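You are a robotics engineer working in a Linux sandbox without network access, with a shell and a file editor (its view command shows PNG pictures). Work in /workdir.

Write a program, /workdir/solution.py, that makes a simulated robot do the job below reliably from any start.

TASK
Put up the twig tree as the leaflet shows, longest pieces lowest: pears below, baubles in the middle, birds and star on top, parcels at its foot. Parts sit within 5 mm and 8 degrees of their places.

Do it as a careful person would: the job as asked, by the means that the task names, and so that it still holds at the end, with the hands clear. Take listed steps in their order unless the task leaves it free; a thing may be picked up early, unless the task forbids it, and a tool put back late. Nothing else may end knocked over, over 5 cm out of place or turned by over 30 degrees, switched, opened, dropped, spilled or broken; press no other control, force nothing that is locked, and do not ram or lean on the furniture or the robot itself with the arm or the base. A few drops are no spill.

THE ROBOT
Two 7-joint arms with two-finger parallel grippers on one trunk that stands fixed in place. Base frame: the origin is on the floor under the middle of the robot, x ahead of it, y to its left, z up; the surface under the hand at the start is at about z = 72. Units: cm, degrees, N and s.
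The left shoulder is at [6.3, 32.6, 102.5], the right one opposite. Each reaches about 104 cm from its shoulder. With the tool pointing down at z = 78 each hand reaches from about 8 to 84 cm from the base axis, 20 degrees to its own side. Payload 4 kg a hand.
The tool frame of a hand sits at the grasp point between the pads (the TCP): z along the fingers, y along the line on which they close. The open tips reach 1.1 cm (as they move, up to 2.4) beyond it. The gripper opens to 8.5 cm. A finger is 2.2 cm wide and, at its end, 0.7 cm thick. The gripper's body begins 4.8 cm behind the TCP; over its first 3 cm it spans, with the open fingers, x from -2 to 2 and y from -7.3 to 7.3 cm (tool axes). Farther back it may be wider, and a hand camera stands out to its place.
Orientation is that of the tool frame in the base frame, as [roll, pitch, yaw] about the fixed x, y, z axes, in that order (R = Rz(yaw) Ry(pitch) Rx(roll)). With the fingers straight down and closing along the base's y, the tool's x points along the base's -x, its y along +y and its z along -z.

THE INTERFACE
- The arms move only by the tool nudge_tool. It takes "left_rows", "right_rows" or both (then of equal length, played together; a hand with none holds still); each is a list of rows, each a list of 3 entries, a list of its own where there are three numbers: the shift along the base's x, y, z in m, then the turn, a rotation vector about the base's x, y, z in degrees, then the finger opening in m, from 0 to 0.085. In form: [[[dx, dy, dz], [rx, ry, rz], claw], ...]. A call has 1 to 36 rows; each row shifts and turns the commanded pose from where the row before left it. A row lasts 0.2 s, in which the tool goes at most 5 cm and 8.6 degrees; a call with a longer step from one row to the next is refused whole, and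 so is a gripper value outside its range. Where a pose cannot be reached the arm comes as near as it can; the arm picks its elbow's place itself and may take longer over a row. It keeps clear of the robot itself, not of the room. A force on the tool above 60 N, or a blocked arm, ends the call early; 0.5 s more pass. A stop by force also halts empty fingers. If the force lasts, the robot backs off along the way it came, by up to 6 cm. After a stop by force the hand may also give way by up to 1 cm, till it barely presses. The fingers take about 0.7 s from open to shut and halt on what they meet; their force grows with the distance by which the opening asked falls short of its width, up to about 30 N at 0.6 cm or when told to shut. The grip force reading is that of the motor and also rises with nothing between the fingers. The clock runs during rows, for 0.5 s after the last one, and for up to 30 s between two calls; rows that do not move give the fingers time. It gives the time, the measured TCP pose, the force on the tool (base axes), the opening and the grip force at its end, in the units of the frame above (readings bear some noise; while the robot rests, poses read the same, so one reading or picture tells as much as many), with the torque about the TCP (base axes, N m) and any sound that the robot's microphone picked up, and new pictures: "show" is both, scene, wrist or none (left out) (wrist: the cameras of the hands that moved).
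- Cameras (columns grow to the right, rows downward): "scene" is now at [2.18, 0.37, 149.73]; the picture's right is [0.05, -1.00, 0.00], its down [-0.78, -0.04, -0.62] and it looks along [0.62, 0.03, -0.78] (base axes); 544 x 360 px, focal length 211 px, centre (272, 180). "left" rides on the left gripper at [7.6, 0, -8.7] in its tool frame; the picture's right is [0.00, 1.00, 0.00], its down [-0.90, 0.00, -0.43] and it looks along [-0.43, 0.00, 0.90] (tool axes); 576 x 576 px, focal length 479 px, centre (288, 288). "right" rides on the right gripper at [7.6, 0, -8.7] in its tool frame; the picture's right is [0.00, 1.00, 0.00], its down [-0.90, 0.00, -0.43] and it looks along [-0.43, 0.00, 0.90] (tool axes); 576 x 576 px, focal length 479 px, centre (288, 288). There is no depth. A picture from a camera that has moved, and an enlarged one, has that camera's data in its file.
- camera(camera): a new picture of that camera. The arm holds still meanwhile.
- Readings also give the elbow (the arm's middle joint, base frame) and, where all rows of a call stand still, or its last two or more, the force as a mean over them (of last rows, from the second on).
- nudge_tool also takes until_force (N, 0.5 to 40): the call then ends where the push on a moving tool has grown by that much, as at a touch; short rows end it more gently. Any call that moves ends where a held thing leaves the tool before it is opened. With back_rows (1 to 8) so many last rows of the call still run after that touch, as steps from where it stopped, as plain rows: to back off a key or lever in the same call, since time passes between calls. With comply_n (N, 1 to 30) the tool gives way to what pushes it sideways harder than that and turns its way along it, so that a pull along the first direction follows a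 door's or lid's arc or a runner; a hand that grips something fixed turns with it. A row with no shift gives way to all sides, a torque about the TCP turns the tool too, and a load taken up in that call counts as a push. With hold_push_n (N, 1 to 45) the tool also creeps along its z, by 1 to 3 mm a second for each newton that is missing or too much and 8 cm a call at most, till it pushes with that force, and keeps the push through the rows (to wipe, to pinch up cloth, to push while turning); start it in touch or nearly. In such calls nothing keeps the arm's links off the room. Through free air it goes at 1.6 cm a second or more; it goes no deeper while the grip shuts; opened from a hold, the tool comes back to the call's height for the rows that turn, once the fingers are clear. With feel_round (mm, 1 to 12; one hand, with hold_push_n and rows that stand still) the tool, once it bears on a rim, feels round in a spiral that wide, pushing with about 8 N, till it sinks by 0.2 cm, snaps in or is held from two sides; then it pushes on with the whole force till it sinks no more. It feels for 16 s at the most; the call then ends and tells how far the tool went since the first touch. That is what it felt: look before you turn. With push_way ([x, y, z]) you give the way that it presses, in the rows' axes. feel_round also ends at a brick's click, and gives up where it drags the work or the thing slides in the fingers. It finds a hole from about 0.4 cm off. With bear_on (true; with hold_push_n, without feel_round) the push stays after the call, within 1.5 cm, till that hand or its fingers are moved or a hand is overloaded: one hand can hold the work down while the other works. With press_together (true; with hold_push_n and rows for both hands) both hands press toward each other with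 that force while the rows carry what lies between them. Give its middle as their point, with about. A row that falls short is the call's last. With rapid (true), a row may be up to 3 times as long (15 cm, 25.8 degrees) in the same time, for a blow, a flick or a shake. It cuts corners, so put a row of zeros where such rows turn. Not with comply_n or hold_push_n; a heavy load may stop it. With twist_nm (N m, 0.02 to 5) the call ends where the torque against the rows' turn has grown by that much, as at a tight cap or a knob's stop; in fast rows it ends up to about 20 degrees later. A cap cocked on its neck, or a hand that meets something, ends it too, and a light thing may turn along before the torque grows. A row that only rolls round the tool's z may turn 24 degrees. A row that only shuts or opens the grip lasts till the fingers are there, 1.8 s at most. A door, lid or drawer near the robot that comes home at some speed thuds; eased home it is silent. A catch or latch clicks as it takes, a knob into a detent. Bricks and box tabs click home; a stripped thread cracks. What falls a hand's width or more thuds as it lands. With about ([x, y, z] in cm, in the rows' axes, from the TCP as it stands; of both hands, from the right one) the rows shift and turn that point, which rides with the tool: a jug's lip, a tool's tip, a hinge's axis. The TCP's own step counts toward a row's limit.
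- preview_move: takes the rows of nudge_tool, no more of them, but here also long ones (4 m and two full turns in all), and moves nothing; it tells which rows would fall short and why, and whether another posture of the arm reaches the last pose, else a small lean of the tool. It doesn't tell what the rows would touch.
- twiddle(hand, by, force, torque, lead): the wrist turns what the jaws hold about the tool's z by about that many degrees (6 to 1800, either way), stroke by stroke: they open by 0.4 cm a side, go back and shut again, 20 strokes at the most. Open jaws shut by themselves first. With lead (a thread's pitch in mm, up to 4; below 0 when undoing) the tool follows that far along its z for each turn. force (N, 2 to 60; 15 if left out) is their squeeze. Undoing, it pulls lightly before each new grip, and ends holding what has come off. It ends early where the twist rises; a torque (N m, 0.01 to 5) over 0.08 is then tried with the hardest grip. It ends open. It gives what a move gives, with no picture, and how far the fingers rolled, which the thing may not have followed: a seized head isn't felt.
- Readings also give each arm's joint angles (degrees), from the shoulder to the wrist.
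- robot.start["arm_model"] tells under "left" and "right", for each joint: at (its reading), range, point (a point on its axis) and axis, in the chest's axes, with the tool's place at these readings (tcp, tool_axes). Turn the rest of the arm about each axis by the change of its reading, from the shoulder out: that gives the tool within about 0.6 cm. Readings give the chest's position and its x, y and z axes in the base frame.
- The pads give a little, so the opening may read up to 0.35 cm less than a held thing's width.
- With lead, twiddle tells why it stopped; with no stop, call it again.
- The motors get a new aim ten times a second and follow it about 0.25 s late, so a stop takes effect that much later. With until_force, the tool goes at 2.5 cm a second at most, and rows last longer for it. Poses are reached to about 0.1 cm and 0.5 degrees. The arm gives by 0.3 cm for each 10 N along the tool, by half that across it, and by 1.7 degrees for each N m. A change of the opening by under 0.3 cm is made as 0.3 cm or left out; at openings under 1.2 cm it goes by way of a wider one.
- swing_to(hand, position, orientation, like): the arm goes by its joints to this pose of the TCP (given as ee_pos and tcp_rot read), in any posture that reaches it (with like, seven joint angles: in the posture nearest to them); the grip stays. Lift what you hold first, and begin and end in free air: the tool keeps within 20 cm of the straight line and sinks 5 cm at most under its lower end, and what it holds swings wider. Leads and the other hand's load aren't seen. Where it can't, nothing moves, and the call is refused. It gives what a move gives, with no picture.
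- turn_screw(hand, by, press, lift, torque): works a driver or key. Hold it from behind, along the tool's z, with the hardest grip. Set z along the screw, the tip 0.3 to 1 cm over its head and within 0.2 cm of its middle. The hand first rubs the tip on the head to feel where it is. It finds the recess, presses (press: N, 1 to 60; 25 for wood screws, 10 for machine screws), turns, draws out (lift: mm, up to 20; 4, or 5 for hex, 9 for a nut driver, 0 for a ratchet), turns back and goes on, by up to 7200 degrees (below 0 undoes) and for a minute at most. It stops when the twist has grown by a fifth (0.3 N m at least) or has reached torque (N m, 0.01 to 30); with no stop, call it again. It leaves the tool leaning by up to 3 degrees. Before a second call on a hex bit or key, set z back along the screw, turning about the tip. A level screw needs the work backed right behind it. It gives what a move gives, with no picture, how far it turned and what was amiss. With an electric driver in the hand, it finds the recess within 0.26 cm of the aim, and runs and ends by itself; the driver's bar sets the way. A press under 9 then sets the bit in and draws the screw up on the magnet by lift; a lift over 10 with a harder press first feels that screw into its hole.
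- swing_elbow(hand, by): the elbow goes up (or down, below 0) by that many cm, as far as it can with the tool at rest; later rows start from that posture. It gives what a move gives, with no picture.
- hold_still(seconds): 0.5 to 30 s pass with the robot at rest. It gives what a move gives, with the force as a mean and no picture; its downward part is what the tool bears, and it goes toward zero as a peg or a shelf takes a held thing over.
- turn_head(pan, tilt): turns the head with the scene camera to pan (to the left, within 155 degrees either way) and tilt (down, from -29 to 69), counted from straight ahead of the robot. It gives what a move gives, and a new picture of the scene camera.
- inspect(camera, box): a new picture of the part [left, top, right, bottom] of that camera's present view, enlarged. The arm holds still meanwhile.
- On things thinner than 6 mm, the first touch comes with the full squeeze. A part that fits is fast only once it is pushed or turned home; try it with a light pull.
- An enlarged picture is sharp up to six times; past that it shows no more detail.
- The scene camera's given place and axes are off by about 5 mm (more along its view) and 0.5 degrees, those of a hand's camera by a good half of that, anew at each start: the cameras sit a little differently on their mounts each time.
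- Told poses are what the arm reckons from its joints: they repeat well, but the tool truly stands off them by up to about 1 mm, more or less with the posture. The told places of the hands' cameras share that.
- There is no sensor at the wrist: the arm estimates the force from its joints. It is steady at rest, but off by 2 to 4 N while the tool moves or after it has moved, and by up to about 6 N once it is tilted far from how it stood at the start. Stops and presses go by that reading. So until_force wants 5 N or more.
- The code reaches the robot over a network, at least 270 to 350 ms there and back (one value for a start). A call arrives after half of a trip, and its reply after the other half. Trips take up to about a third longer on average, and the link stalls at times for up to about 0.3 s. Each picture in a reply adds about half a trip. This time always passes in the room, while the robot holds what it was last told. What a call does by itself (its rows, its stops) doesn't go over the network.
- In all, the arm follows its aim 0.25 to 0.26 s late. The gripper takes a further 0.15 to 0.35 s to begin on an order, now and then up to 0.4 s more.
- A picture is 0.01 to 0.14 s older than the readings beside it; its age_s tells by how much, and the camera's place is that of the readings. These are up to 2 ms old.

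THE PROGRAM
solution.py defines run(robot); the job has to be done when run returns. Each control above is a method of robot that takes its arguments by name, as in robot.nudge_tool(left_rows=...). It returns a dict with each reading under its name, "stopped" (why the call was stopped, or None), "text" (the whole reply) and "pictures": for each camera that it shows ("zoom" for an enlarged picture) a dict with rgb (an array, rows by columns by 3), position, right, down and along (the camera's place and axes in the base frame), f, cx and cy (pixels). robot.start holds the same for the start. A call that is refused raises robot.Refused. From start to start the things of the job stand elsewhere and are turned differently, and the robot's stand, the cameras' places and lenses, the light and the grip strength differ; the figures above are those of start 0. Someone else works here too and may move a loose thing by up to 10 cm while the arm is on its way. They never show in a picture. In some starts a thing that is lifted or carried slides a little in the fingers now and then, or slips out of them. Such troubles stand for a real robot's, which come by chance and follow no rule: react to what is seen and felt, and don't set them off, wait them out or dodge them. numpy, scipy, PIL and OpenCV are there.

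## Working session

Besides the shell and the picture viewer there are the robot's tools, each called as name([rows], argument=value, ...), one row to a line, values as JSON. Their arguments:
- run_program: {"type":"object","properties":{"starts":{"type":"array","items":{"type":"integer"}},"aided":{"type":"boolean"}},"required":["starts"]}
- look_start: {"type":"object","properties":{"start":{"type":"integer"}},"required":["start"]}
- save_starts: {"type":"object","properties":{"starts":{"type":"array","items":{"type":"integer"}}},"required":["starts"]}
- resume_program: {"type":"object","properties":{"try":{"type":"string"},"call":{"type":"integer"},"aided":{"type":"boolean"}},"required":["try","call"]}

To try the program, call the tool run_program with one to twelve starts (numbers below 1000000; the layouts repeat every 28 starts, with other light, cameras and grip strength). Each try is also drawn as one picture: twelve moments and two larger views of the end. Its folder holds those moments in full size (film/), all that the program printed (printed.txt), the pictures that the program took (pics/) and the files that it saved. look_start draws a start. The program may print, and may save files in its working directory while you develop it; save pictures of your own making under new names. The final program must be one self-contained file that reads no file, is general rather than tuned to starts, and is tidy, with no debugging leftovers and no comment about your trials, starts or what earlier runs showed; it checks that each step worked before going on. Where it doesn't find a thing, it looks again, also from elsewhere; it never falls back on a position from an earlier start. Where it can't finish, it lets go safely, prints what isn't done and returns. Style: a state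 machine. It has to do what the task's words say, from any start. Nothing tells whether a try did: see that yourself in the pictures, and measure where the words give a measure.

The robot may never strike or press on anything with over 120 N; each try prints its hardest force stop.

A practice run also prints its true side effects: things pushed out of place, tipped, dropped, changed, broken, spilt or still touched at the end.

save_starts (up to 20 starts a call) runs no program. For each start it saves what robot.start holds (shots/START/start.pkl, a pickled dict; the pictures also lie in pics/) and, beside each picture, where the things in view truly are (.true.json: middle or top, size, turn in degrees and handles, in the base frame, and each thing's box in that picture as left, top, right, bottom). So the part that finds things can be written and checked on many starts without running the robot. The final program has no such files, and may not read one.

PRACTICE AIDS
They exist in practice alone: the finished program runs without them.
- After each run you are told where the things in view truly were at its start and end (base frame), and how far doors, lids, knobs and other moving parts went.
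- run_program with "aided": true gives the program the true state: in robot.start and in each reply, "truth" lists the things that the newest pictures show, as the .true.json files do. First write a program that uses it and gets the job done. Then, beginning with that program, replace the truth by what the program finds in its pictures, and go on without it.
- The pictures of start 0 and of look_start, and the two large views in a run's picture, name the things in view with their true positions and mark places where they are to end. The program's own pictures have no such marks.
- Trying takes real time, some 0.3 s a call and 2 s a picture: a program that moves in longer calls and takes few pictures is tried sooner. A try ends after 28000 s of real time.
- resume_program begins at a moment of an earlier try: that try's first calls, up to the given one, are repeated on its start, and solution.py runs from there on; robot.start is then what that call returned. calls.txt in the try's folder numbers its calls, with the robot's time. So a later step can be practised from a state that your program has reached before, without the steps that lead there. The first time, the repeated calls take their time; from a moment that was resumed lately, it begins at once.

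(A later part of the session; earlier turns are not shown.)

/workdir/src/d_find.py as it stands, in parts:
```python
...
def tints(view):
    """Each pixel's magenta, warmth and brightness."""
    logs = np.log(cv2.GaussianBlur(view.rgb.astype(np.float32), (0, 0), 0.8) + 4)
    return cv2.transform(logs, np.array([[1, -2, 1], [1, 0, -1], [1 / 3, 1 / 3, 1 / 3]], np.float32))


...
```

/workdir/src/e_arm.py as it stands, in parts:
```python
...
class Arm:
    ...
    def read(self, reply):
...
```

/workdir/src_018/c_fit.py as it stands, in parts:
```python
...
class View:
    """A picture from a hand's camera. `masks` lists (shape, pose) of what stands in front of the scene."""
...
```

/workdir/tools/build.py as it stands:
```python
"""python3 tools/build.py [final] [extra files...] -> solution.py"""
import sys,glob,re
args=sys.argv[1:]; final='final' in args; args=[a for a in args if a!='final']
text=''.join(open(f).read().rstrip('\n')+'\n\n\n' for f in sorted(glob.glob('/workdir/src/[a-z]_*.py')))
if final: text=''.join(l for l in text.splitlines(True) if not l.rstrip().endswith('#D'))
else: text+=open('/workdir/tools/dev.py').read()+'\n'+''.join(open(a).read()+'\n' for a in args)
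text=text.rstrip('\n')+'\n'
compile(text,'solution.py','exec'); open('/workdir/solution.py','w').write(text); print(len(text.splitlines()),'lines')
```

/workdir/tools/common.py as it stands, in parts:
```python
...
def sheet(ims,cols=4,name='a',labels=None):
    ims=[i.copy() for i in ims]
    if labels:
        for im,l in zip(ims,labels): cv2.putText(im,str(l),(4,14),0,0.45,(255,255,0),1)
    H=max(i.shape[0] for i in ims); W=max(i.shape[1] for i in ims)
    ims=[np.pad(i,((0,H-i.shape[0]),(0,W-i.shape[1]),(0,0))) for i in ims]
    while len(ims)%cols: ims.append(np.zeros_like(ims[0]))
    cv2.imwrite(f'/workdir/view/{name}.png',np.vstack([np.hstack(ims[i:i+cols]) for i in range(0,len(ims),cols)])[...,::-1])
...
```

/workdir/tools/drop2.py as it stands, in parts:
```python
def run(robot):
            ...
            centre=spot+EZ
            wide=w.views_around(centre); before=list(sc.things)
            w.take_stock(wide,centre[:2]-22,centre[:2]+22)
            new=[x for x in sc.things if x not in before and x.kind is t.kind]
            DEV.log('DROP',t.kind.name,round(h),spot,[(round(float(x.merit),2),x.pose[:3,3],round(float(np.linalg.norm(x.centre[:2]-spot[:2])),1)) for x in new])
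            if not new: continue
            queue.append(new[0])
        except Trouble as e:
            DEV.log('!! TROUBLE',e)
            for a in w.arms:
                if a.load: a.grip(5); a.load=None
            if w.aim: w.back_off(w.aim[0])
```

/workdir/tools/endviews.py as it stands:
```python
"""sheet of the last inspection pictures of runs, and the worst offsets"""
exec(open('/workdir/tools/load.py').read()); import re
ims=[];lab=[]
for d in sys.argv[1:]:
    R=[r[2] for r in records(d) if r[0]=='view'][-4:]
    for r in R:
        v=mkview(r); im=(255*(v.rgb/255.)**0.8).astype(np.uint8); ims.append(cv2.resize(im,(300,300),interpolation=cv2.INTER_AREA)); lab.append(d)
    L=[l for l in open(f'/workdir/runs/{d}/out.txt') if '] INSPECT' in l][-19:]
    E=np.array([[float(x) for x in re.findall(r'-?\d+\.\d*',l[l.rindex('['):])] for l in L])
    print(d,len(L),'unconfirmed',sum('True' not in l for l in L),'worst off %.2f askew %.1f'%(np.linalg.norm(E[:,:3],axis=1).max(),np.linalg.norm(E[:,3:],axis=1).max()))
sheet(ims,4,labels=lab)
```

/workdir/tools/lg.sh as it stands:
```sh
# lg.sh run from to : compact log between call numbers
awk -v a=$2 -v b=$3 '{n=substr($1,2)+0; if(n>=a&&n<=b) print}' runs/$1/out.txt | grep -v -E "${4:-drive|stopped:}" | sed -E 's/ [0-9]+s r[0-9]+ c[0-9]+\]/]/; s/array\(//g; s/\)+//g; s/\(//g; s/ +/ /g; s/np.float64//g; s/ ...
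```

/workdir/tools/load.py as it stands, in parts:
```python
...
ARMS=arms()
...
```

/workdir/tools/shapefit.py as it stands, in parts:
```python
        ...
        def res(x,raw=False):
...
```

```bash
cd /workdir; cat > exp/x1.py <<'E'
exec(open('/workdir/tools/load.py').read())
rows=[]
for n in sorted(int(x) for x in os.listdir('/workdir/shots')):
    st=pickle.load(open(f'/workdir/shots/{n}/start.pkl','rb'))
    for h in ('left','right'):
        p=st['pictures'][h]; v=View(p,ARMS[h]); t=tints(v); med=np.median(t[:288].reshape(-1,3),0)
        flat=(np.abs(t-med)<[0.06,0.08,0.25]).all(-1); flat=cv2.erode(flat.astype(np.uint8),np.ones((9,9)))>0
        g=v.rgb.astype(np.float32); res=g-cv2.GaussianBlur(g,(0,0),2)
        noise=res[flat].std()/g[flat].mean()
        gg=g.mean(-1)[400:]; s1=np.hypot(cv2.Sobel(gg,cv2.CV_32F,1,0),cv2.Sobel(gg,cv2.CV_32F,0,1)); b=cv2.GaussianBlur(gg,(0,0),2); s2=np.hypot(cv2.Sobel(b,cv2.CV_32F,1,0),cv2.Sobel(b,cv2.CV_32F,0,1))
        sharp=np.percentile(s1,99.5)/np.percentile(s2,99.5)
        chroma=t[...,0][flat].std()
        rows.append((n,h=='right',*med,noise,sharp,p['f'],(v.rgb.max(-1)>=254).mean(),chroma,*st[h+'_ee_pos'],*st['chest position']))
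A=np.array(rows); names='magenta warmth bright noise sharp f sat chroma ex ey ez cx cy cz'.split()
for k,nm in enumerate(names):
    c=A[:,2+k]; c=np.abs(c) if nm=='ey' else c; o=np.argsort(c)
    f=lambda I:' '.join(f"{int(A[i,0])}{'lr'[int(A[i,1])]}:{c[i]:.3f}" for i in I)
    print(nm,'| lo',f(o[:4]),'| med %.3f'%np.median(c),'| hi',f(o[-4:]))
E
python3 exp/x1.py
```

```text
magenta | lo 225r:-0.199 257l:-0.172 6r:-0.169 229l:-0.166 | med -0.091 | hi 285r:-0.029 353l:-0.028 261r:-0.028 265l:0.018
warmth | lo 220l:0.114 335r:0.121 248l:0.123 224r:0.127 | med 0.261 | hi 299l:0.424 225r:0.432 208r:0.434 265l:0.744
bright | lo 325r:4.354 252l:4.384 300r:4.414 221l:4.415 | med 4.755 | hi 24l:5.048 342l:5.049 311r:5.088 333r:5.132
noise | lo 342l:0.005 24l:0.005 209l:0.006 311l:0.006 | med 0.011 | hi 306l:0.025 237r:0.026 327l:0.026 300r:0.028
sharp | lo 262l:1.582 226l:1.738 253r:1.767 335l:1.805 | med 2.603 | hi 289r:3.718 265r:3.724 206l:3.747 220l:3.760
f | lo 0l:478.600 0r:478.600 1l:478.600 1r:478.600 | med 478.600 | hi 358l:478.600 358r:478.600 359l:478.600 359r:478.600
sat | lo 359l:0.000 325l:0.000 325r:0.000 337l:0.000 | med 0.001 | hi 234l:0.076 340l:0.076 342l:0.093 24l:0.095
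chroma | lo 272r:0.010 18r:0.010 303r:0.010 270r:0.010 | med 0.013 | hi 348r:0.019 327l:0.019 237r:0.019 300r:0.020
ex | lo 237l:37.290 298l:37.370 251l:37.420 272l:37.450 | med 49.865 | hi 14r:56.670 349r:57.030 260r:57.280 280l:57.330
ey | lo 283l:0.760 255l:1.230 326l:1.510 311l:1.820 | med 21.145 | hi 270r:52.160 214r:52.610 18r:53.400 311r:55.300
ez | lo 353l:96.610 309l:96.610 21l:96.700 204r:96.710 | med 102.125 | hi 201l:107.480 16r:107.490 263r:107.500 4l:107.560
cx | lo 310l:-0.030 310r:-0.030 275l:-0.030 275r:-0.030 | med 0.000 | hi 21l:0.020 21r:0.020 235r:0.030 235l:0.030
cy | lo 228l:-0.030 228r:-0.030 211r:-0.030 211l:-0.030 | med 0.000 | hi 307r:0.020 307l:0.020 23r:0.020 0l:0.020
cz | lo 26r:102.460 26l:102.460 24r:102.460 24l:102.460 | med 102.480 | hi 246r:102.510 246l:102.510 6r:102.510 6l:102.510
```

```bash
cd /workdir; cat > exp/x2.py <<'E'
exec(open('/workdir/tools/common.py').read())
ims=[]
for a in sys.argv[1:]:
    st=pickle.load(open(f'/workdir/shots/{a[:-1]}/start.pkl','rb')); ims.append(cv2.resize(st['pictures'][{'l':'left','r':'right'}[a[-1]]]['rgb'],(340,340),interpolation=cv2.INTER_AREA))
sheet(ims,4,labels=sys.argv[1:])
E
python3 exp/x2.py 265l 225r 208r 220l 300r 327l 262l 226l 342l 333r 325r 283l
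```

```text
(no output)
```

View /workdir/view/a.png

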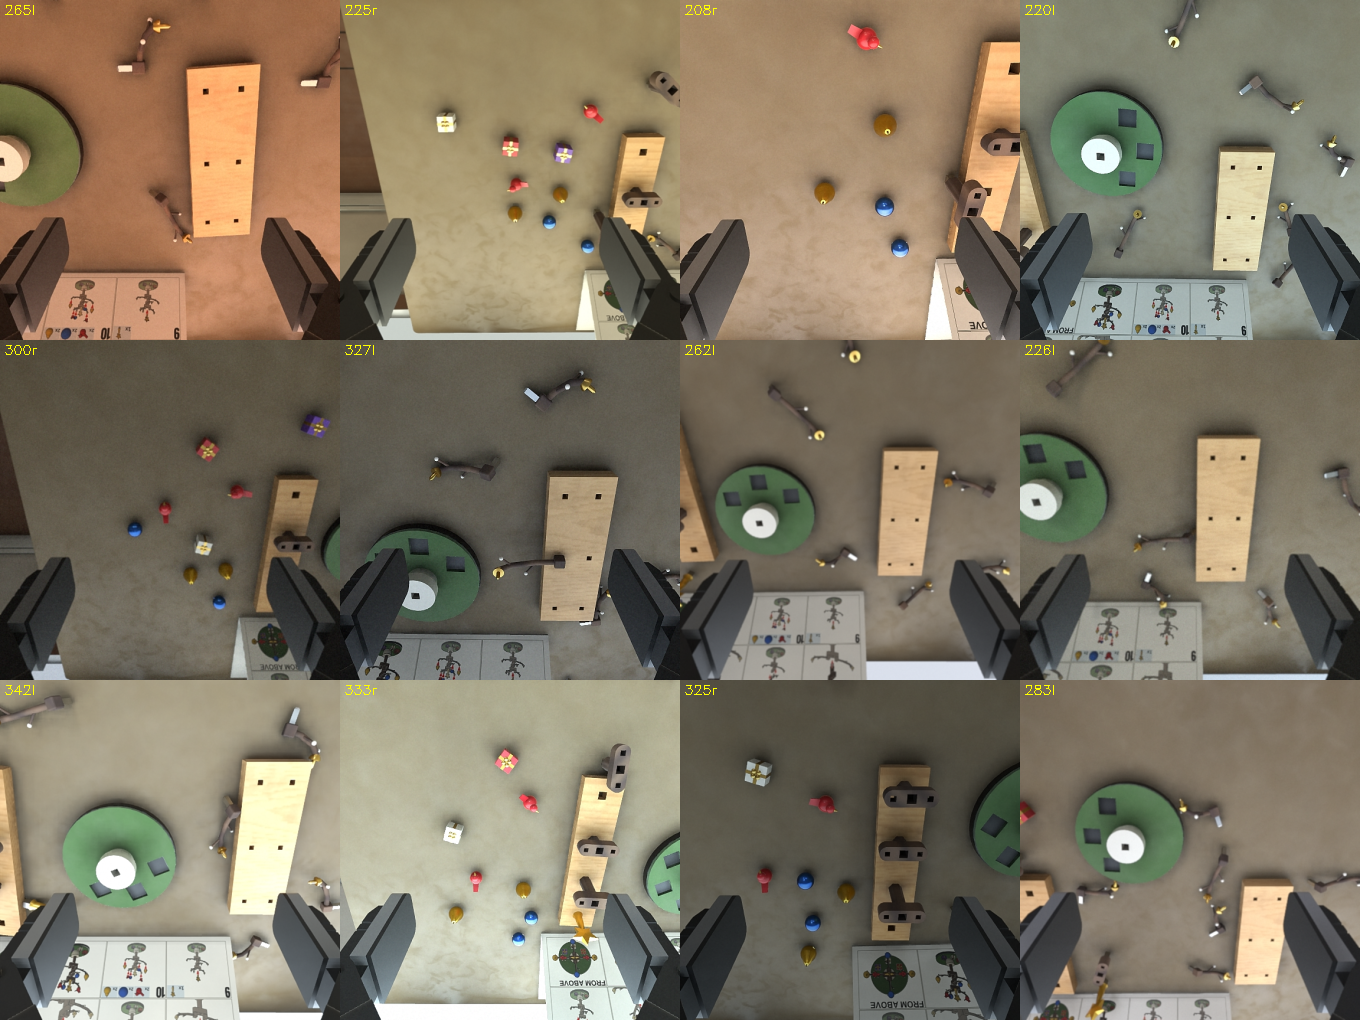

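```bash
cd /workdir; python3 tools/build.py; rm -rf runs/00* runs/01[0-4]*
```

```text
2835 lines
```

run_program(starts=[265,225,208,220,300,327,262,226,342,333,325,283])

```text
start 265: the program ran to its end; ended at 1224 s after 584 calls; force stops 0; side effects: none; picture: runs/034_start265/film.png
truly, at the start (base frame, cm): tree base middle [58.1, -6.1, 74.6], turned -6.0 degrees; tiny parcel middle [46.4, -38.8, 73.2], turned 122.0 degrees; tiny parcel middle [31.9, -33.9, 73.2], turned -155.0 degrees; tiny parcel middle [46.9, -28.0, 73.2], turned -32.0 degrees; long trunk piece middle [66.5, -20.1, 76.6], turned -90.0 degrees; long branch middle [38.3, 13.1, 73.1], turned -124.0 degrees; tree pear middle [64.8, -26.7, 73.9], turned 163.0 degrees; long branch middle [68.8, 13.8, 72.9], turned 16.0 degrees; tree pear middle [48.6, -45.1, 73.9], turned 94.0 degrees; medium trunk piece middle [47.1, -18.9, 75.3], turned 166.0 degrees; medium branch middle [38.3, -1.4, 72.9], turned -157.0 degrees; tree bauble middle [68.8, -33.1, 73.2], turned -98.0 degrees; medium branch middle [83.5, 34.5, 73.2], turned 19.0 degrees; tree bauble middle [77.6, -36.6, 73.2], turned -115.0 degrees; short trunk piece middle [59.1, -20.1, 75.2], turned -90.0 degrees; short branch middle [46.1, 10.4, 73.1], turned -179.0 degrees
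truly, at the end (base frame, cm): tree base middle [54.4, -4.3, 74.6], turned -8.0 degrees; tiny parcel middle [49.2, -6.6, 74.6], turned 172.0 degrees; tiny parcel middle [53.6, -9.9, 74.6], turned 82.0 degrees; tiny parcel middle [58.7, -7.9, 74.6], turned 82.0 degrees; long trunk piece middle [54.4, -4.3, 79.6], turned 173.0 degrees; long branch middle [60.4, -5.1, 84.8], turned -7.0 degrees; tree pear middle [44.3, -3.0, 88.6], turned 67.0 degrees; long branch middle [48.3, -3.5, 84.8], turned 173.0 degrees; tree pear middle [64.4, -5.7, 88.6], turned -13.0 degrees; medium trunk piece middle [54.4, -4.3, 85.3], turned -98.0 degrees; medium branch middle [55.1, 0.8, 89.9], turned 82.0 degrees; tree bauble middle [55.5, 3.8, 92.9], turned -108.0 degrees; medium branch middle [53.7, -9.4, 89.9], turned -98.0 degrees; tree bauble middle [53.3, -12.4, 92.9], turned -76.0 degrees; short trunk piece middle [54.4, -4.3, 89.6], turned 173.0 degrees; short branch middle [58.5, -4.8, 93.5], turned -7.0 degrees
The tree is up.

start 225: the program ran to its end; ended at 1289 s after 603 calls; force stops 0; side effects: none; picture: runs/034_start225/film.png
truly, at the start (base frame, cm): tree base middle [43.1, 7.2, 74.6], turned 158.0 degrees; tiny parcel middle [52.2, -31.7, 73.2], turned -6.0 degrees; tiny parcel middle [48.1, -41.6, 73.2], turned -179.0 degrees; tiny parcel middle [53.3, -23.0, 73.2], turned -100.0 degrees; long trunk piece middle [65.6, -15.6, 76.0], turned 177.0 degrees; long branch middle [36.1, 32.7, 73.1], turned -69.0 degrees; tree pear middle [61.4, -22.8, 73.9], turned -84.0 degrees; long branch middle [40.8, 23.6, 73.1], turned 167.0 degrees; tree pear middle [65.4, -30.8, 73.9], turned -170.0 degrees; medium trunk piece middle [42.4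, -10.4, 75.3], turned 51.0 degrees; medium branch middle [71.2, 23.9, 75.7], turned -90.0 degrees; tree bauble middle [67.3, -24.4, 73.2], turned -73.0 degrees; medium branch middle [73.0, -1.2, 72.9], turned -134.0 degrees; tree bauble middle [73.1, -16.5, 73.2], turned -90.0 degrees; short trunk piece middle [60.1, -10.2, 75.2], turned -89.0 degrees; short branch middle [62.5, 21.8, 73.1], turned 68.0 degrees
truly, at the end (base frame, cm): tree base middle [43.1, 7.2, 74.6], turned 158.0 degrees; tiny parcel middle [48.7, 8.2, 74.6], turned 158.0 degrees; tiny parcel middle [45.2, 12.4, 74.6], turned 157.0 degrees; tiny parcel middle [39.7, 11.8, 74.6], turned -113.0 degrees; long trunk piece middle [43.1, 7.3, 79.6], turned -22.0 degrees; long branch middle [37.4, 9.6, 84.8], turned 158.0 degrees; tree pear middle [52.4, 3.5, 88.6], turned -84.0 degrees; long branch middle [48.7, 5.0, 84.8], turned -22.0 degrees; tree pear middle [33.7, 11.1, 88.6], turned -93.0 degrees; medium trunk piece middle [43.1, 7.3, 85.3], turned -112.0 degrees; medium branch middle [45.0, 12.0, 89.9], turned 68.0 degrees; tree bauble middle [46.2, 14.9, 92.9], turned 93.0 degrees; medium branch middle [41.2, 2.5, 89.9], turned -112.0 degrees; tree bauble middle [40.1, -0.3, 92.9], turned 9.0 degrees; short trunk piece middle [43.1, 7.3, 89.6], turned -22.0 degrees; short branch middle [39.2, 8.8, 93.5], turned 158.0 degrees
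The tree is up.

start 208: the program ran to its end; ended at 1548 s after 689 calls; force stops 0; side effects: none; picture: runs/034_start208/film.png
truly, at the start (base frame, cm): tree base middle [58.4, 5.6, 74.6], turned -92.0 degrees; tiny parcel middle [31.8, -17.1, 73.2], turned 29.0 degrees; tiny parcel middle [42.1, -33.9, 73.2], turned -89.0 degrees; tiny parcel middle [37.4, -8.4, 73.2], turned 124.0 degrees; long trunk piece middle [66.0, -14.7, 76.0], turned 176.0 degrees; long branch middle [58.7, 36.6, 74.4], turned -129.0 degrees; tree pear middle [58.5, -23.5, 73.9], turned -95.0 degrees; long branch middle [49.5, 34.7, 74.4], turned -105.0 degrees; tree pear middle [67.5, -31.0, 73.9], turned 20.0 degrees; medium trunk piece middle [43.4, -1.4, 75.3], turned 12.0 degrees; medium branch middle [36.7, 4.5, 73.3], turned -132.0 degrees; tree bauble middle [76.8, -20.6, 73.2], turned -91.0 degrees; medium branch middle [74.1, 28.6, 72.9], turned -22.0 degrees; tree bauble middle [69.7, -23.1, 73.2], turned -100.0 degrees; short trunk piece middle [59.5, -10.5, 75.2], turned -90.0 degrees; short branch middle [68.6, 17.6, 73.1], turned -38.0 degrees
truly, at the end (base frame, cm): tree base middle [60.3, 5.4, 74.6], turned -92.0 degrees; tiny parcel middle [57.4, 10.3, 74.6], turned 89.0 degrees; tiny parcel middle [54.7, 5.6, 74.6], turned 88.0 degrees; tiny parcel middle [57.2, 0.7, 74.6], turned 178.0 degrees; long trunk piece middle [60.3, 5.3, 79.6], turned 88.0 degrees; long branch middle [60.5, 11.4, 84.8], turned 88.0 degrees; tree pear middle [60.6, 15.4, 88.6], turned -82.0 degrees; long branch middle [60.1, -0.7, 84.8], turned -92.0 degrees; tree pear middle [60.0, -4.7, 88.6], turned -55.0 degrees; medium trunk piece middle [60.3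, 5.4, 85.3], turned 178.0 degrees; medium branch middle [65.5, 5.2, 89.9], turned -2.0 degrees; tree bauble middle [68.5, 5.2, 92.9], turned -33.0 degrees; medium branch middle [55.2, 5.5, 89.9], turned 178.0 degrees; tree bauble middle [52.2, 5.6, 92.9], turned -136.0 degrees; short trunk piece middle [60.3, 5.4, 89.6], turned -92.0 degrees; short branch middle [60.5, 9.6, 93.5], turned 88.0 degrees
The tree is up.

start 220: the program ran to its end; ended at 1243 s after 563 calls; force stops 0; side effects: none; picture: runs/034_start220/film.png
truly, at the start (base frame, cm): tree base middle [51.8, -0.2, 74.6], turned 175.0 degrees; tiny parcel middle [48.4, -38.2, 73.2], turned 38.0 degrees; tiny parcel middle [37.5, -29.0, 73.2], turned -115.0 degrees; tiny parcel middle [43.3, -24.4, 73.2], turned 118.0 degrees; long trunk piece middle [66.9, -15.5, 76.6], turned -90.0 degrees; long branch middle [67.9, 1.3, 73.1], turned 153.0 degrees; tree pear middle [67.3, -22.9, 73.9], turned -47.0 degrees; long branch middle [33.5, 11.8, 73.1], turned -25.0 degrees; tree pear middle [65.0, -42.5, 73.9], turned 83.0 degrees; medium trunk piece middle [52.2, -15.5, 75.9], turned -90.0 degrees; medium branch middle [44.4, 23.3, 73.3], turned 40.0 degrees; tree bauble middle [63.3, -30.3, 73.2], turned -72.0 degrees; medium branch middle [76.5, 30.6, 72.9], turned 129.0 degrees; tree bauble middle [75.2, -39.2, 73.2], turned 23.0 degrees; short trunk piece middle [72.9, -7.7, 74.6], turned 143.0 degrees; short branch middle [53.2, 34.5, 73.1], turned -103.0 degrees
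truly, at the end (base frame, cm): tree base middle [51.8, -0.2, 74.6], turned 175.0 degrees; tiny parcel middle [56.8, 2.4, 74.6], turned -6.0 degrees; tiny parcel middle [52.3, 5.4, 74.6], turned -94.0 degrees; tiny parcel middle [47.3, 3.3, 74.6], turned 85.0 degrees; long trunk piece middle [51.8, -0.2, 79.6], turned 175.0 degrees; long branch middle [57.8, -0.7, 84.8], turned -5.0 degrees; tree pear middle [61.8, -1.1, 88.6], turned -118.0 degrees; long branch middle [45.7, 0.4, 84.8], turned 175.0 degrees; tree pear middle [41.7, 0.8, 88.6], turned -56.0 degrees; medium trunk piece middle [51.8, -0.2, 85.3], turned -95.0 degrees; medium branch middle [51.3, -5.3, 89.9], turned -95.0 degrees; tree bauble middle [52.6, 8.0, 92.9], turned -168.0 degrees; medium branch middle [52.2, 4.9, 89.9], turned 85.0 degrees; tree bauble middle [51.1, -8.4, 92.9], turned 67.0 degrees; short trunk piece middle [51.8, -0.2, 89.6], turned 175.0 degrees; short branch middle [47.6, 0.2, 93.5], turned 175.0 degrees
The tree is up.

start 300: the program ran to its end; ended at 1220 s after 573 calls; force stops 0; side effects: none; picture: runs/034_start300/film.png
truly, at the start (base frame, cm): tree base middle [67.2, -5.0, 74.6], turned -90.0 degrees; tiny parcel middle [50.2, -34.7, 73.2], turned 145.0 degrees; tiny parcel middle [67.0, -34.4, 73.2], turned 76.0 degrees; tiny parcel middle [46.8, -19.4, 73.2], turned 74.0 degrees; long trunk piece middle [71.9, -20.5, 76.6], turned -90.0 degrees; long branch middle [66.8, 11.7, 73.4], turned 117.0 degrees; tree pear middle [72.6, -30.0, 73.9], turned -84.0 degrees; long branch middle [80.2, 27.0, 73.1], turned 2.0 degrees; tree pear middle [73.7, -36.4, 73.9], turned -107.0 degrees; medium trunk piece middle [42.0, -12.1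, 75.3], turned -91.0 degrees; medium branch middle [79.4, 7.7, 72.9], turned 70.0 degrees; tree bauble middle [80.3, -30.6, 73.2], turned -72.0 degrees; medium branch middle [54.4, -1.9, 73.3], turned -138.0 degrees; tree bauble middle [64.0, -46.2, 73.2], turned -54.0 degrees; short trunk piece middle [64.5, -20.5, 75.2], turned -90.0 degrees; short branch middle [54.1, 18.0, 74.0], turned -17.0 degrees
truly, at the end (base frame, cm): tree base middle [58.2, -1.6, 74.6], turned -90.0 degrees; tiny parcel middle [55.1, 3.2, 74.6], turned 180.0 degrees; tiny parcel middle [52.7, -1.6, 74.6], turned 0.0 degrees; tiny parcel middle [55.2, -6.4, 74.6], turned 180.0 degrees; long trunk piece middle [58.2, -1.6, 79.6], turned 90.0 degrees; long branch middle [58.2, 4.5, 84.8], turned 90.0 degrees; tree pear middle [58.2, 8.6, 88.6], turned -117.0 degrees; long branch middle [58.2, -7.7, 84.8], turned -90.0 degrees; tree pear middle [58.2, -11.7, 88.6], turned 0.0 degrees; medium trunk piece middle [58.2, -1.6, 85.3], turned 0.0 degrees; medium branch middle [63.3, -1.6, 89.9], turned 0.0 degrees; tree bauble middle [66.3, -1.6, 92.9], turned 47.0 degrees; medium branch middle [53.0, -1.6, 89.9], turned -180.0 degrees; tree bauble middle [50.0, -1.6, 92.9], turned 17.0 degrees; short trunk piece middle [58.2, -1.6, 89.6], turned -90.0 degrees; short branch middle [58.1, 2.6, 93.5], turned 90.0 degrees
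The tree is up.

start 327: the program ran to its end; ended at 1274 s after 590 calls; force stops 0; side effects: none; picture: runs/034_start327/film.png
truly, at the start (base frame, cm): tree base middle [71.3, 2.9, 74.6], turned -93.0 degrees; tiny parcel middle [45.9, -24.9, 73.2], turned -53.0 degrees; tiny parcel middle [38.3, -35.3, 73.2], turned 126.0 degrees; tiny parcel middle [62.9, -27.3, 73.2], turned 96.0 degrees; long trunk piece middle [71.9, -15.5, 76.6], turned -90.0 degrees; long branch middle [67.2, 17.9, 75.7], turned -90.0 degrees; tree pear middle [69.2, -26.0, 73.9], turned -75.0 degrees; long branch middle [71.5, 37.3, 73.1], turned 83.0 degrees; tree pear middle [72.7, -30.9, 73.9], turned -82.0 degrees; medium trunk piece middle [43.5, -5.5, 75.3], turned 73.0 degrees; medium branch middle [77.3, 29.0, 73.1], turned -169.0 degrees; tree bauble middle [82.3, -28.0, 73.2], turned -63.0 degrees; medium branch middle [55.3, 9.8, 72.9], turned -98.0 degrees; tree bauble middle [66.6, -39.1, 73.2], turned 167.0 degrees; short trunk piece middle [62.6, -11.0, 74.6], turned -48.0 degrees; short branch middle [46.4, 20.6, 73.1], turned 144.0 degrees
truly, at the end (base frame, cm): tree base middle [57.0, 2.7, 74.6], turned -85.0 degrees; tiny parcel middle [53.6, 7.2, 74.6], turned 4.0 degrees; tiny parcel middle [51.4, 2.2, 74.6], turned -85.0 degrees; tiny parcel middle [54.4, -2.4, 74.6], turned -85.0 degrees; long trunk piece middle [57.0, 2.7, 79.6], turned 95.0 degrees; long branch middle [56.5, 8.8, 84.8], turned 95.0 degrees; tree pear middle [57.9, -7.4, 88.6], turned 120.0 degrees; long branch middle [57.5, -3.4, 84.8], turned -85.0 degrees; tree pear middle [56.2, 12.7, 88.6], turned -39.0 degrees; medium trunk piece middle [57.0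, 2.7, 85.3], turned -175.0 degrees; medium branch middle [51.9, 2.2, 89.9], turned -175.0 degrees; tree bauble middle [65.1, 3.4, 92.9], turned 9.0 degrees; medium branch middle [62.1, 3.1, 89.9], turned 5.0 degrees; tree bauble middle [48.9, 2.0, 92.9], turned -10.0 degrees; short trunk piece middle [57.0, 2.7, 89.6], turned -85.0 degrees; short branch middle [57.4, -1.5, 93.5], turned -85.0 degrees
The tree is up.

start 262: the program ran to its end; ended at 1523 s after 645 calls; force stops 0; side effects: none; picture: runs/034_start262/film.png
truly, at the start (base frame, cm): tree base middle [61.3, 10.8, 74.6], turned -87.0 degrees; tiny parcel middle [55.0, -20.0, 73.2], turned -64.0 degrees; tiny parcel middle [50.2, -19.4, 73.2], turned 157.0 degrees; tiny parcel middle [44.3, -11.7, 73.2], turned -83.0 degrees; long trunk piece middle [60.9, -2.9, 76.6], turned -87.0 degrees; long branch middle [45.5, 17.3, 73.1], turned 45.0 degrees; tree pear middle [62.5, -14.5, 73.9], turned 157.0 degrees; long branch middle [34.1, 24.2, 73.1], turned 19.0 degrees; tree pear middle [66.6, -21.4, 73.9], turned -20.0 degrees; medium trunk piece middle [46.2, -3.6, 75.9], turned -87.0 degrees; medium branch middle [79.7, 37.7, 72.9], turned 120.0 degrees; tree bauble middle [69.4, -14.8, 73.2], turned -122.0 degrees; medium branch middle [56.5, 44.3, 72.9], turned -112.0 degrees; tree bauble middle [82.3, -21.0, 73.2], turned -80.0 degrees; short trunk piece middle [53.5, -3.2, 75.2], turned -87.0 degrees; short branch middle [71.0, 22.3, 73.1], turned -37.0 degrees
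truly, at the end (base frame, cm): tree base middle [49.8, 10.9, 74.6], turned -87.0 degrees; tiny parcel middle [46.5, 15.6, 74.6], turned -88.0 degrees; tiny parcel middle [44.2, 10.7, 74.6], turned -178.0 degrees; tiny parcel middle [47.0, 6.0, 74.6], turned -87.0 degrees; long trunk piece middle [49.8, 10.9, 79.6], turned -87.0 degrees; long branch middle [50.0, 4.8, 84.8], turned -87.0 degrees; tree pear middle [50.2, 0.9, 88.6], turned 8.0 degrees; long branch middle [49.5, 17.0, 84.8], turned 93.0 degrees; tree pear middle [49.3, 21.1, 88.6], turned -70.0 degrees; medium trunk piece middle [49.8, 10.9, 85.3], turned -178.0 degrees; medium branch middle [54.9, 11.1, 89.9], turned 2.0 degrees; tree bauble middle [57.9, 11.2, 92.9], turned -50.0 degrees; medium branch middle [44.6, 10.8, 89.9], turned -178.0 degrees; tree bauble middle [41.6, 10.7, 92.9], turned -13.0 degrees; short trunk piece middle [49.8, 10.9, 89.6], turned -88.0 degrees; short branch middle [49.6, 15.1, 93.5], turned 92.0 degrees
The tree is up.

start 226: the program ran to its end; ended at 1075 s after 522 calls; force stops 0; side effects: none; picture: runs/034_start226/film.png
truly, at the start (base frame, cm): tree base middle [58.3, -1.0, 74.6], turned -85.0 degrees; tiny parcel middle [48.6, -28.5, 73.2], turned -73.0 degrees; tiny parcel middle [37.8, -27.8, 73.2], turned 55.0 degrees; tiny parcel middle [54.2, -24.2, 73.2], turned -94.0 degrees; long trunk piece middle [66.7, -16.0, 76.6], turned -92.0 degrees; long branch middle [66.7, 15.0, 73.1], turned -74.0 degrees; tree pear middle [66.3, -22.8, 73.9], turned -27.0 degrees; long branch middle [42.4, 5.7, 73.1], turned 130.0 degrees; tree pear middle [63.6, -29.2, 73.9], turned 44.0 degrees; medium trunk piece middle [52.0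, -15.5, 75.9], turned -92.0 degrees; medium branch middle [81.2, 33.2, 72.9], turned 9.0 degrees; tree bauble middle [71.4, -26.3, 73.2], turned -82.0 degrees; medium branch middle [58.5, 41.7, 73.3], turned 13.0 degrees; tree bauble middle [84.9, -29.5, 73.2], turned -51.0 degrees; short trunk piece middle [59.3, -15.7, 75.2], turned -92.0 degrees; short branch middle [43.0, -11.7, 73.1], turned 159.0 degrees
truly, at the end (base frame, cm): tree base middle [58.3, -1.0, 74.6], turned -85.0 degrees; tiny parcel middle [55.0, 3.4, 74.6], turned 94.0 degrees; tiny parcel middle [52.7, -1.5, 74.6], turned -85.0 degrees; tiny parcel middle [55.8, -6.1, 74.6], turned -175.0 degrees; long trunk piece middle [58.4, -1.0, 79.6], turned -85.0 degrees; long branch middle [57.8, 5.0, 84.8], turned 95.0 degrees; tree pear middle [57.5, 9.1, 88.6], turned -15.0 degrees; long branch middle [58.9, -7.1, 84.8], turned -85.0 degrees; tree pear middle [59.2, -11.1, 88.6], turned -44.0 degrees; medium trunk piece middle [58.4, -1.0, 85.3], turned -175.0 degrees; medium branch middle [63.5, -0.6, 89.9], turned 5.0 degrees; tree bauble middle [50.2, -1.7, 92.9], turned -88.0 degrees; medium branch middle [53.2, -1.5, 89.9], turned -175.0 degrees; tree bauble middle [66.6, -0.2, 92.9], turned -37.0 degrees; short trunk piece middle [58.4, -1.0, 89.6], turned -85.0 degrees; short branch middle [58.0, 3.2, 93.5], turned 95.0 degrees
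The tree is up.

start 342: the program ran to its end; ended at 1173 s after 565 calls; force stops 0; side effects: none; picture: runs/034_start342/film.png
truly, at the start (base frame, cm): tree base middle [64.6, 3.4, 74.6], turned 114.0 degrees; tiny parcel middle [48.4, -31.3, 73.2], turned -121.0 degrees; tiny parcel middle [41.6, -33.8, 73.2], turned -24.0 degrees; tiny parcel middle [42.1, -14.5, 73.2], turned -57.0 degrees; long trunk piece middle [68.3, -15.3, 76.6], turned -98.0 degrees; long branch middle [45.2, -6.0, 73.1], turned -77.0 degrees; tree pear middle [62.1, -26.6, 73.9], turned -77.0 degrees; long branch middle [83.8, 36.4, 73.1], turned 11.0 degrees; tree pear middle [65.6, -33.2, 73.9], turned -92.0 degrees; medium trunk piece middle [53.8, -13.4, 75.9], turned -98.0 degrees; medium branch middle [70.6, 34.8, 73.3], turned -171.0 degrees; tree bauble middle [73.7, -25.0, 73.2], turned -117.0 degrees; medium branch middle [59.9, 18.4, 72.9], turned -19.0 degrees; tree bauble middle [85.6, -33.7, 73.2], turned -105.0 degrees; short trunk piece middle [61.0, -14.3, 75.2], turned -98.0 degrees; short branch middle [82.3, 24.2, 73.1], turned -25.0 degrees
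truly, at the end (base frame, cm): tree base middle [57.1, 2.2, 74.6], turned 116.0 degrees; tiny parcel middle [61.8, -0.9, 74.6], turned 26.0 degrees; tiny parcel middle [62.1, 4.6, 74.6], turned 26.0 degrees; tiny parcel middle [57.7, 7.8, 74.6], turned 116.0 degrees; long trunk piece middle [57.1, 2.2, 79.6], turned -64.0 degrees; long branch middle [54.4, 7.7, 84.8], turned 116.0 degrees; tree pear middle [52.7, 11.2, 88.6], turned -91.0 degrees; long branch middle [59.8, -3.3, 84.8], turned -64.0 degrees; tree pear middle [61.5, -6.9, 88.6], turned -109.0 degrees; medium trunk piece middle [57.1, 2.2, 85.3], turned -154.0 degrees; medium branch middle [52.5, -0.1, 89.9], turned -154.0 degrees; tree bauble middle [49.8, -1.4, 92.9], turned 67.0 degrees; medium branch middle [61.7, 4.4, 89.9], turned 26.0 degrees; tree bauble middle [64.4, 5.7, 92.9], turned -50.0 degrees; short trunk piece middle [57.1, 2.2, 89.6], turned -64.0 degrees; short branch middle [58.9, -1.6, 93.5], turned -64.0 degrees
The tree is up.

start 333: the program ran to its end; ended at 2084 s after 996 calls; force stops 0; side effects: none; picture: runs/034_start333/film.png
truly, at the start (base frame, cm): tree base middle [65.2, 7.0, 74.6], turned 26.0 degrees; tiny parcel middle [46.6, -25.0, 73.2], turned -127.0 degrees; tiny parcel middle [57.7, -33.6, 73.2], turned -107.0 degrees; tiny parcel middle [33.7, -3.9, 73.2], turned 113.0 degrees; long trunk piece middle [66.1, -11.9, 76.6], turned -94.0 degrees; long branch middle [43.8, 12.8, 73.1], turned 59.0 degrees; tree pear middle [68.6, -22.2, 73.9], turned -160.0 degrees; long branch middle [61.4, 35.1, 75.7], turned 91.0 degrees; tree pear middle [74.0, -34.6, 73.9], turned -114.0 degrees; medium trunk piece middle [46.9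, -10.6, 75.3], turned 1.0 degrees; medium branch middle [61.9, 45.6, 73.3], turned 129.0 degrees; tree bauble middle [74.8, -20.6, 73.2], turned -83.0 degrees; medium branch middle [74.4, 33.5, 72.9], turned 139.0 degrees; tree bauble middle [80.1, -22.9, 73.2], turned -128.0 degrees; short trunk piece middle [58.7, -11.4, 75.2], turned -94.0 degrees; short branch middle [43.8, 39.1, 73.1], turned 133.0 degrees
truly, at the end (base frame, cm): tree base middle [55.1, 5.4, 74.6], turned 32.0 degrees; tiny parcel middle [52.6, 0.3, 74.6], turned -59.0 degrees; tiny parcel middle [58.1, 0.6, 74.6], turned -59.0 degrees; tiny parcel middle [60.8, 5.3, 74.6], turned 122.0 degrees; long trunk piece middle [55.1, 5.4, 79.6], turned -148.0 degrees; long branch middle [60.3, 8.5, 84.8], turned 32.0 degrees; tree pear middle [46.4, 0.1, 88.6], turned 146.0 degrees; long branch middle [49.9, 2.2, 84.8], turned -148.0 degrees; tree pear middle [63.7, 10.7, 88.6], turned 14.0 degrees; medium trunk piece middle [55.1, 5.4, 85.3], turned -58.0 degrees; medium branch middle [52.4, 9.8, 89.9], turned 122.0 degrees; tree bauble middle [59.4, -1.6, 92.9], turned -20.0 degrees; medium branch middle [57.8, 1.0, 89.9], turned -58.0 degrees; tree bauble middle [50.8, 12.3, 92.9], turned -137.0 degrees; short trunk piece middle [55.1, 5.4, 89.6], turned 32.0 degrees; short branch middle [51.5, 3.2, 93.5], turned -148.0 degrees
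The tree is up.

start 325: the program ran to its end; ended at 1195 s after 558 calls; force stops 0; side effects: none; picture: runs/034_start325/film.png
truly, at the start (base frame, cm): tree base middle [56.7, 7.5, 74.6], turned 62.0 degrees; tiny parcel middle [38.8, -18.6, 73.2], turned 166.0 degrees; tiny parcel middle [50.6, -28.5, 73.2], turned 73.0 degrees; tiny parcel middle [33.1, -6.3, 73.2], turned -85.0 degrees; long trunk piece middle [66.9, -10.5, 76.6], turned -90.0 degrees; long branch middle [40.5, 34.3, 73.1], turned -134.0 degrees; tree pear middle [68.4, -17.6, 73.9], turned 39.0 degrees; long branch middle [58.1, 26.5, 75.0], turned 87.0 degrees; tree pear middle [80.8, -24.0, 73.9], turned 68.0 degrees; medium trunk piece middle [52.2, -10.5, 75.9], turned -90.0 degrees; medium branch middle [77.4, 33.3, 73.3], turned 136.0 degrees; tree bauble middle [66.3, -23.7, 73.2], turned -87.0 degrees; medium branch middle [70.8, 44.1, 72.9], turned 29.0 degrees; tree bauble middle [74.2, -22.9, 73.2], turned -125.0 degrees; short trunk piece middle [59.5, -10.5, 75.2], turned -90.0 degrees; short branch middle [53.2, 24.8, 75.7], turned -90.0 degrees
truly, at the end (base frame, cm): tree base middle [52.9, 5.7, 74.6], turned 62.0 degrees; tiny parcel middle [53.3, 0.1, 74.6], turned 152.0 degrees; tiny parcel middle [57.8, 3.2, 74.6], turned 62.0 degrees; tiny parcel middle [57.8, 8.6, 74.6], turned 152.0 degrees; long trunk piece middle [52.8, 5.8, 79.6], turned 62.0 degrees; long branch middle [55.7, 11.1, 84.8], turned 62.0 degrees; tree pear middle [48.1, -3.1, 88.6], turned 68.0 degrees; long branch middle [50.0, 0.4, 84.8], turned -118.0 degrees; tree pear middle [57.6, 14.7, 88.6], turned 42.0 degrees; medium trunk piece middle [52.8, 5.8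, 85.3], turned -28.0 degrees; medium branch middle [48.3, 8.2, 89.9], turned 152.0 degrees; tree bauble middle [60.0, 2.0, 92.9], turned 44.0 degrees; medium branch middle [57.4, 3.4, 89.9], turned -28.0 degrees; tree bauble middle [45.6, 9.7, 92.9], turned -143.0 degrees; short trunk piece middle [52.8, 5.8, 89.6], turned 62.0 degrees; short branch middle [54.8, 9.5, 93.5], turned 62.0 degrees
The tree is up.

start 283: the program ran to its end; ended at 1265 s after 587 calls; force stops 0; side effects: none; picture: runs/034_start283/film.png
truly, at the start (base frame, cm): tree base middle [47.3, -8.0, 74.6], turned -3.0 degrees; tiny parcel middle [43.7, -24.0, 73.2], turned 123.0 degrees; tiny parcel middle [68.4, -53.2, 73.2], turned -160.0 degrees; tiny parcel middle [54.7, -34.9, 73.2], turned 168.0 degrees; long trunk piece middle [71.9, -25.5, 76.6], turned -90.0 degrees; long branch middle [54.6, 5.3, 73.1], turned -15.0 degrees; tree pear middle [69.3, -36.5, 73.9], turned -101.0 degrees; long branch middle [55.6, 26.3, 73.1], turned 94.0 degrees; tree pear middle [70.3, -45.0, 73.9], turned 135.0 degrees; medium trunk piece middle [51.2, -26.6, 75.3], turned -91.0 degrees; medium branch middle [77.1, 5.1, 72.9], turned 57.0 degrees; tree bauble middle [80.0, -31.5, 73.2], turned -86.0 degrees; medium branch middle [57.5, -14.4, 73.3], turned 83.0 degrees; tree bauble middle [85.8, -40.7, 73.2], turned -58.0 degrees; short trunk piece middle [72.8, -15.1, 74.6], turned -20.0 degrees; short branch middle [43.6, 2.6, 73.1], turned -70.0 degrees
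truly, at the end (base frame, cm): tree base middle [47.3, -8.0, 74.6], turned -3.0 degrees; tiny parcel middle [42.3, -10.7, 74.6], turned -2.0 degrees; tiny parcel middle [47.1, -13.6, 74.6], turned -3.0 degrees; tiny parcel middle [51.9, -11.3, 74.6], turned -2.0 degrees; long trunk piece middle [47.3, -8.0, 79.6], turned -3.0 degrees; long branch middle [41.2, -7.7, 84.8], turned 177.0 degrees; tree pear middle [37.2, -7.5, 88.6], turned -67.0 degrees; long branch middle [53.4, -8.3, 84.8], turned -3.0 degrees; tree pear middle [57.4, -8.5, 88.6], turned -176.0 degrees; medium trunk piece middle [47.3, -8.0, 85.3], turned -93.0 degrees; medium branch middle [47.6, -2.9, 89.9], turned 87.0 degrees; tree bauble middle [47.7, 0.1, 92.9], turned -147.0 degrees; medium branch middle [47.1, -13.2, 89.9], turned -93.0 degrees; tree bauble middle [47.0, -16.2, 92.9], turned -54.0 degrees; short trunk piece middle [47.3, -8.0, 89.6], turned 178.0 degrees; short branch middle [43.1, -7.9, 93.5], turned 178.0 degrees
The tree is up.
```

```bash
cd /workdir; grep -H "TROUBLE" runs/034*/out.txt | sed -E 's|runs/034_start||; s|/out.txt||; s/ r[0-9]+ c[0-9]+//; s/!! TROUBLE //' | cut -c1-100; python3 tools/endviews.py $(ls runs | grep ^034); for r in runs/034*; do echo -n "$r surveys "; grep -c "== SURVEY" $r/out.txt; done | tr '\n' ' ' | sed 's|runs/034_start||g'
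```

```text
208:[116 275s] the base is not where it was 
208:[172 398s] a move was stopped: stopped in row 16 (left hand): the held thing left the tool; the 
208:[339 791s] a move was stopped: stopped in row 15 (left hand): the held thing left the tool; the 
208:[403 941s] the short branch is not where it was 
208:[466 1081s] a move was stopped: stopped in row 1 (left hand): the held thing left the tool; the 
208:[481 1109s] the short branch is not where it was 
220:[159 344s] a move was stopped: stopped in row 7 (right hand): the held thing left the tool; the 
220:[501 1080s] a move was stopped: stopped in row 7 (right hand): the held thing left the tool; the
262:[320 746s] the medium branch is not where it was 
262:[384 902s] the short branch is not where it was 
262:[476 1117s] the fingers missed the pear 
262:[480 1131s] the pear is not where it was 
265:[278 603s] a move was stopped: stopped in row 11 (left hand): the held thing left the tool; the 
265:[472 999s] the fingers missed the bauble 
265:[475 1008s] the bauble is not where it was 
283:[306 665s] the short branch is not where it was 
283:[362 797s] the short branch is not where it was 
283:[374 824s] the short branch is not where it was 
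325:[214 480s] the long branch is not where it was 
327:[101 240s] the medium branch is not where it was 
327:[120 282s] the fingers missed the base 
327:[123 290s] the base is not where it was 
333:[711 1486s] a move was stopped: stopped in row 8 (left hand): the held thing left the tool; the 
333:[724 1515s] the short branch is not where it was 
034_start208 19 unconfirmed 0 worst off 0.17 askew 1.7
034_start220 19 unconfirmed 0 worst off 0.14 askew 1.7
034_start225 19 unconfirmed 0 worst off 0.14 askew 1.9
034_start226 19 unconfirmed 0 worst off 0.13 askew 2.4
034_start262 19 unconfirmed 0 worst off 0.14 askew 1.8
034_start265 19 unconfirmed 0 worst off 0.14 askew 1.6
034_start283 19 unconfirmed 0 worst off 0.15 askew 1.8
034_start300 19 unconfirmed 0 worst off 0.14 askew 2.2
034_start325 19 unconfirmed 0 worst off 0.14 askew 1.7
034_start327 19 unconfirmed 0 worst off 0.15 askew 1.9
034_start333 19 unconfirmed 0 worst off 0.15 askew 1.7
034_start342 19 unconfirmed 0 worst off 0.14 askew 6.4
208 surveys 1 220 surveys 1 225 surveys 1 226 surveys 1 262 surveys 1 265 surveys 1 283 surveys 1 300 surveys 1 325 surveys 1 327 surveys 1 333 surveys 4 342 surveys 1 
```

```bash
cd /workdir; grep -E "found|== SURVEY|EXAMINE |== LOOK" runs/034_start333/out.txt | sed -E 's/np.float64//g; s/array//g; s/\(\[[^]]*\]\)//g; s/[()]//g; s/ +/ /g' | cut -c1-420 | head -30; grep -E "INSPECT " runs/034_start342/out.txt | awk '{$1=$2=$3=$4=""; print}' | tr -s ' ' | tail -19 | awk 'length>0' | grep -E "[3-9]\.[0-9]"; grep SITS runs/034_start342/out.txt | tail -7; python3 - <<'E'
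import cv2
im=cv2.imread('/workdir/view/a.png'); import numpy as np
t=[im[300*k:300*k+300,:600] for k in range(12)]
cv2.imwrite('/workdir/view/b.png',np.vstack([np.hstack(t[i:i+3]) for i in range(0,12,3)])[::1])
E
```

```text
[8 15s r17 c2] == SURVEY 
[90 173s r226 c12] found ['trunk holder', 0.73, , 'branch rack', 0.56, ] of 2
[90 173s r234 c15] found ['leaflet', 0.39, ] of 1
[90 173s r331 c54] found ['bauble', 0.91, , 'short trunk piece', 0.87, , 'long trunk piece', 0.86, , 'bird', 0.86, , 'star', 0.85, , 'pear', 0.81, , 'bird', 0.79, , 'bauble', 0.78, , 'pear', 0.74, , 'medium trunk piece', 0.68, , 'red parcel', 0.58, , 'purple parcel', 0.52, , 'long branch', 0.42, , 'medium branch', 0.34, , 'short branch', 0.33, , 'long branch', 0.33, , 'short branch', 0.33, , 'medium branch', 0.33, ] 
[90 173s r331 c54] == LOOK_AGAIN 
[98 214s r375 c57] found [] of 1
[98 214s r375 c57] == LOOK_AGAIN 
[107 230s r400 c63] found [] of 1
[107 230s r400 c63] == LOOK_AGAIN 
[117 250s r424 c65] found [] of 1
[117 250s r424 c65] == LOOK_AGAIN 
[125 265s r445 c67] found [] of 1
[125 265s r445 c67] == LOOK_AGAIN 
[134 283s r469 c72] found [] of 1
[134 283s r469 c72] == LOOK_AGAIN 
[145 304s r499 c77] found [] of 1
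[145 304s r499 c77] == SURVEY 
[200 398s r636 c105] found ['long branch', 0.41, , 'short branch', 0.36, , 'short branch', 0.33, ] of 4
[200 398s r636 c105] == LOOK_AGAIN 
[209 439s r676 c109] found ['short branch', 0.47, ] of 2
[209 439s r676 c109] == LOOK_AGAIN 
[218 457s r701 c113] found [] of 1
[218 457s r701 c113] == LOOK_AGAIN 
[226 473s r722 c117] found [] of 1
[226 473s r722 c117] == LOOK_AGAIN 
[236 493s r745 c118] found [] of 1
[236 493s r745 c118] == LOOK_AGAIN 
[245 509s r765 c120] found [] of 1
[245 509s r765 c120] == LOOK_AGAIN 
[255 527s r792 c123] found [] of 1
 INSPECT bird True [-0.03 -0.05 -0.01 -0.42 1.95 -6.11]
[422 902s r1566 c92] SITS star [ 0.01 -0.03  0.   -0.21 -0.34  0.27]
[445 942s r1637 c95] SITS pear [ 0.03  0.03 -0.04  0.25  1.48 -0.  ]
[467 984s r1711 c97] SITS pear [-0.05 -0.01  0.    0.21  1.57 -0.  ]
[485 1020s r1779 c98] SITS bauble [-0.01  0.03  0.01 -0.91 -0.06 -0.  ]
[503 1050s r1840 c99] SITS bauble [-0.03  0.04  0.    0.03  0.39 -0.  ]
[530 1093s r1932 c102] SITS bird [-0.02  0.    0.03  0.1   0.92 -5.99]
[551 1127s r2002 c104] SITS bird [-0.04  0.04  0.02  0.16  0.96 -1.07]
```

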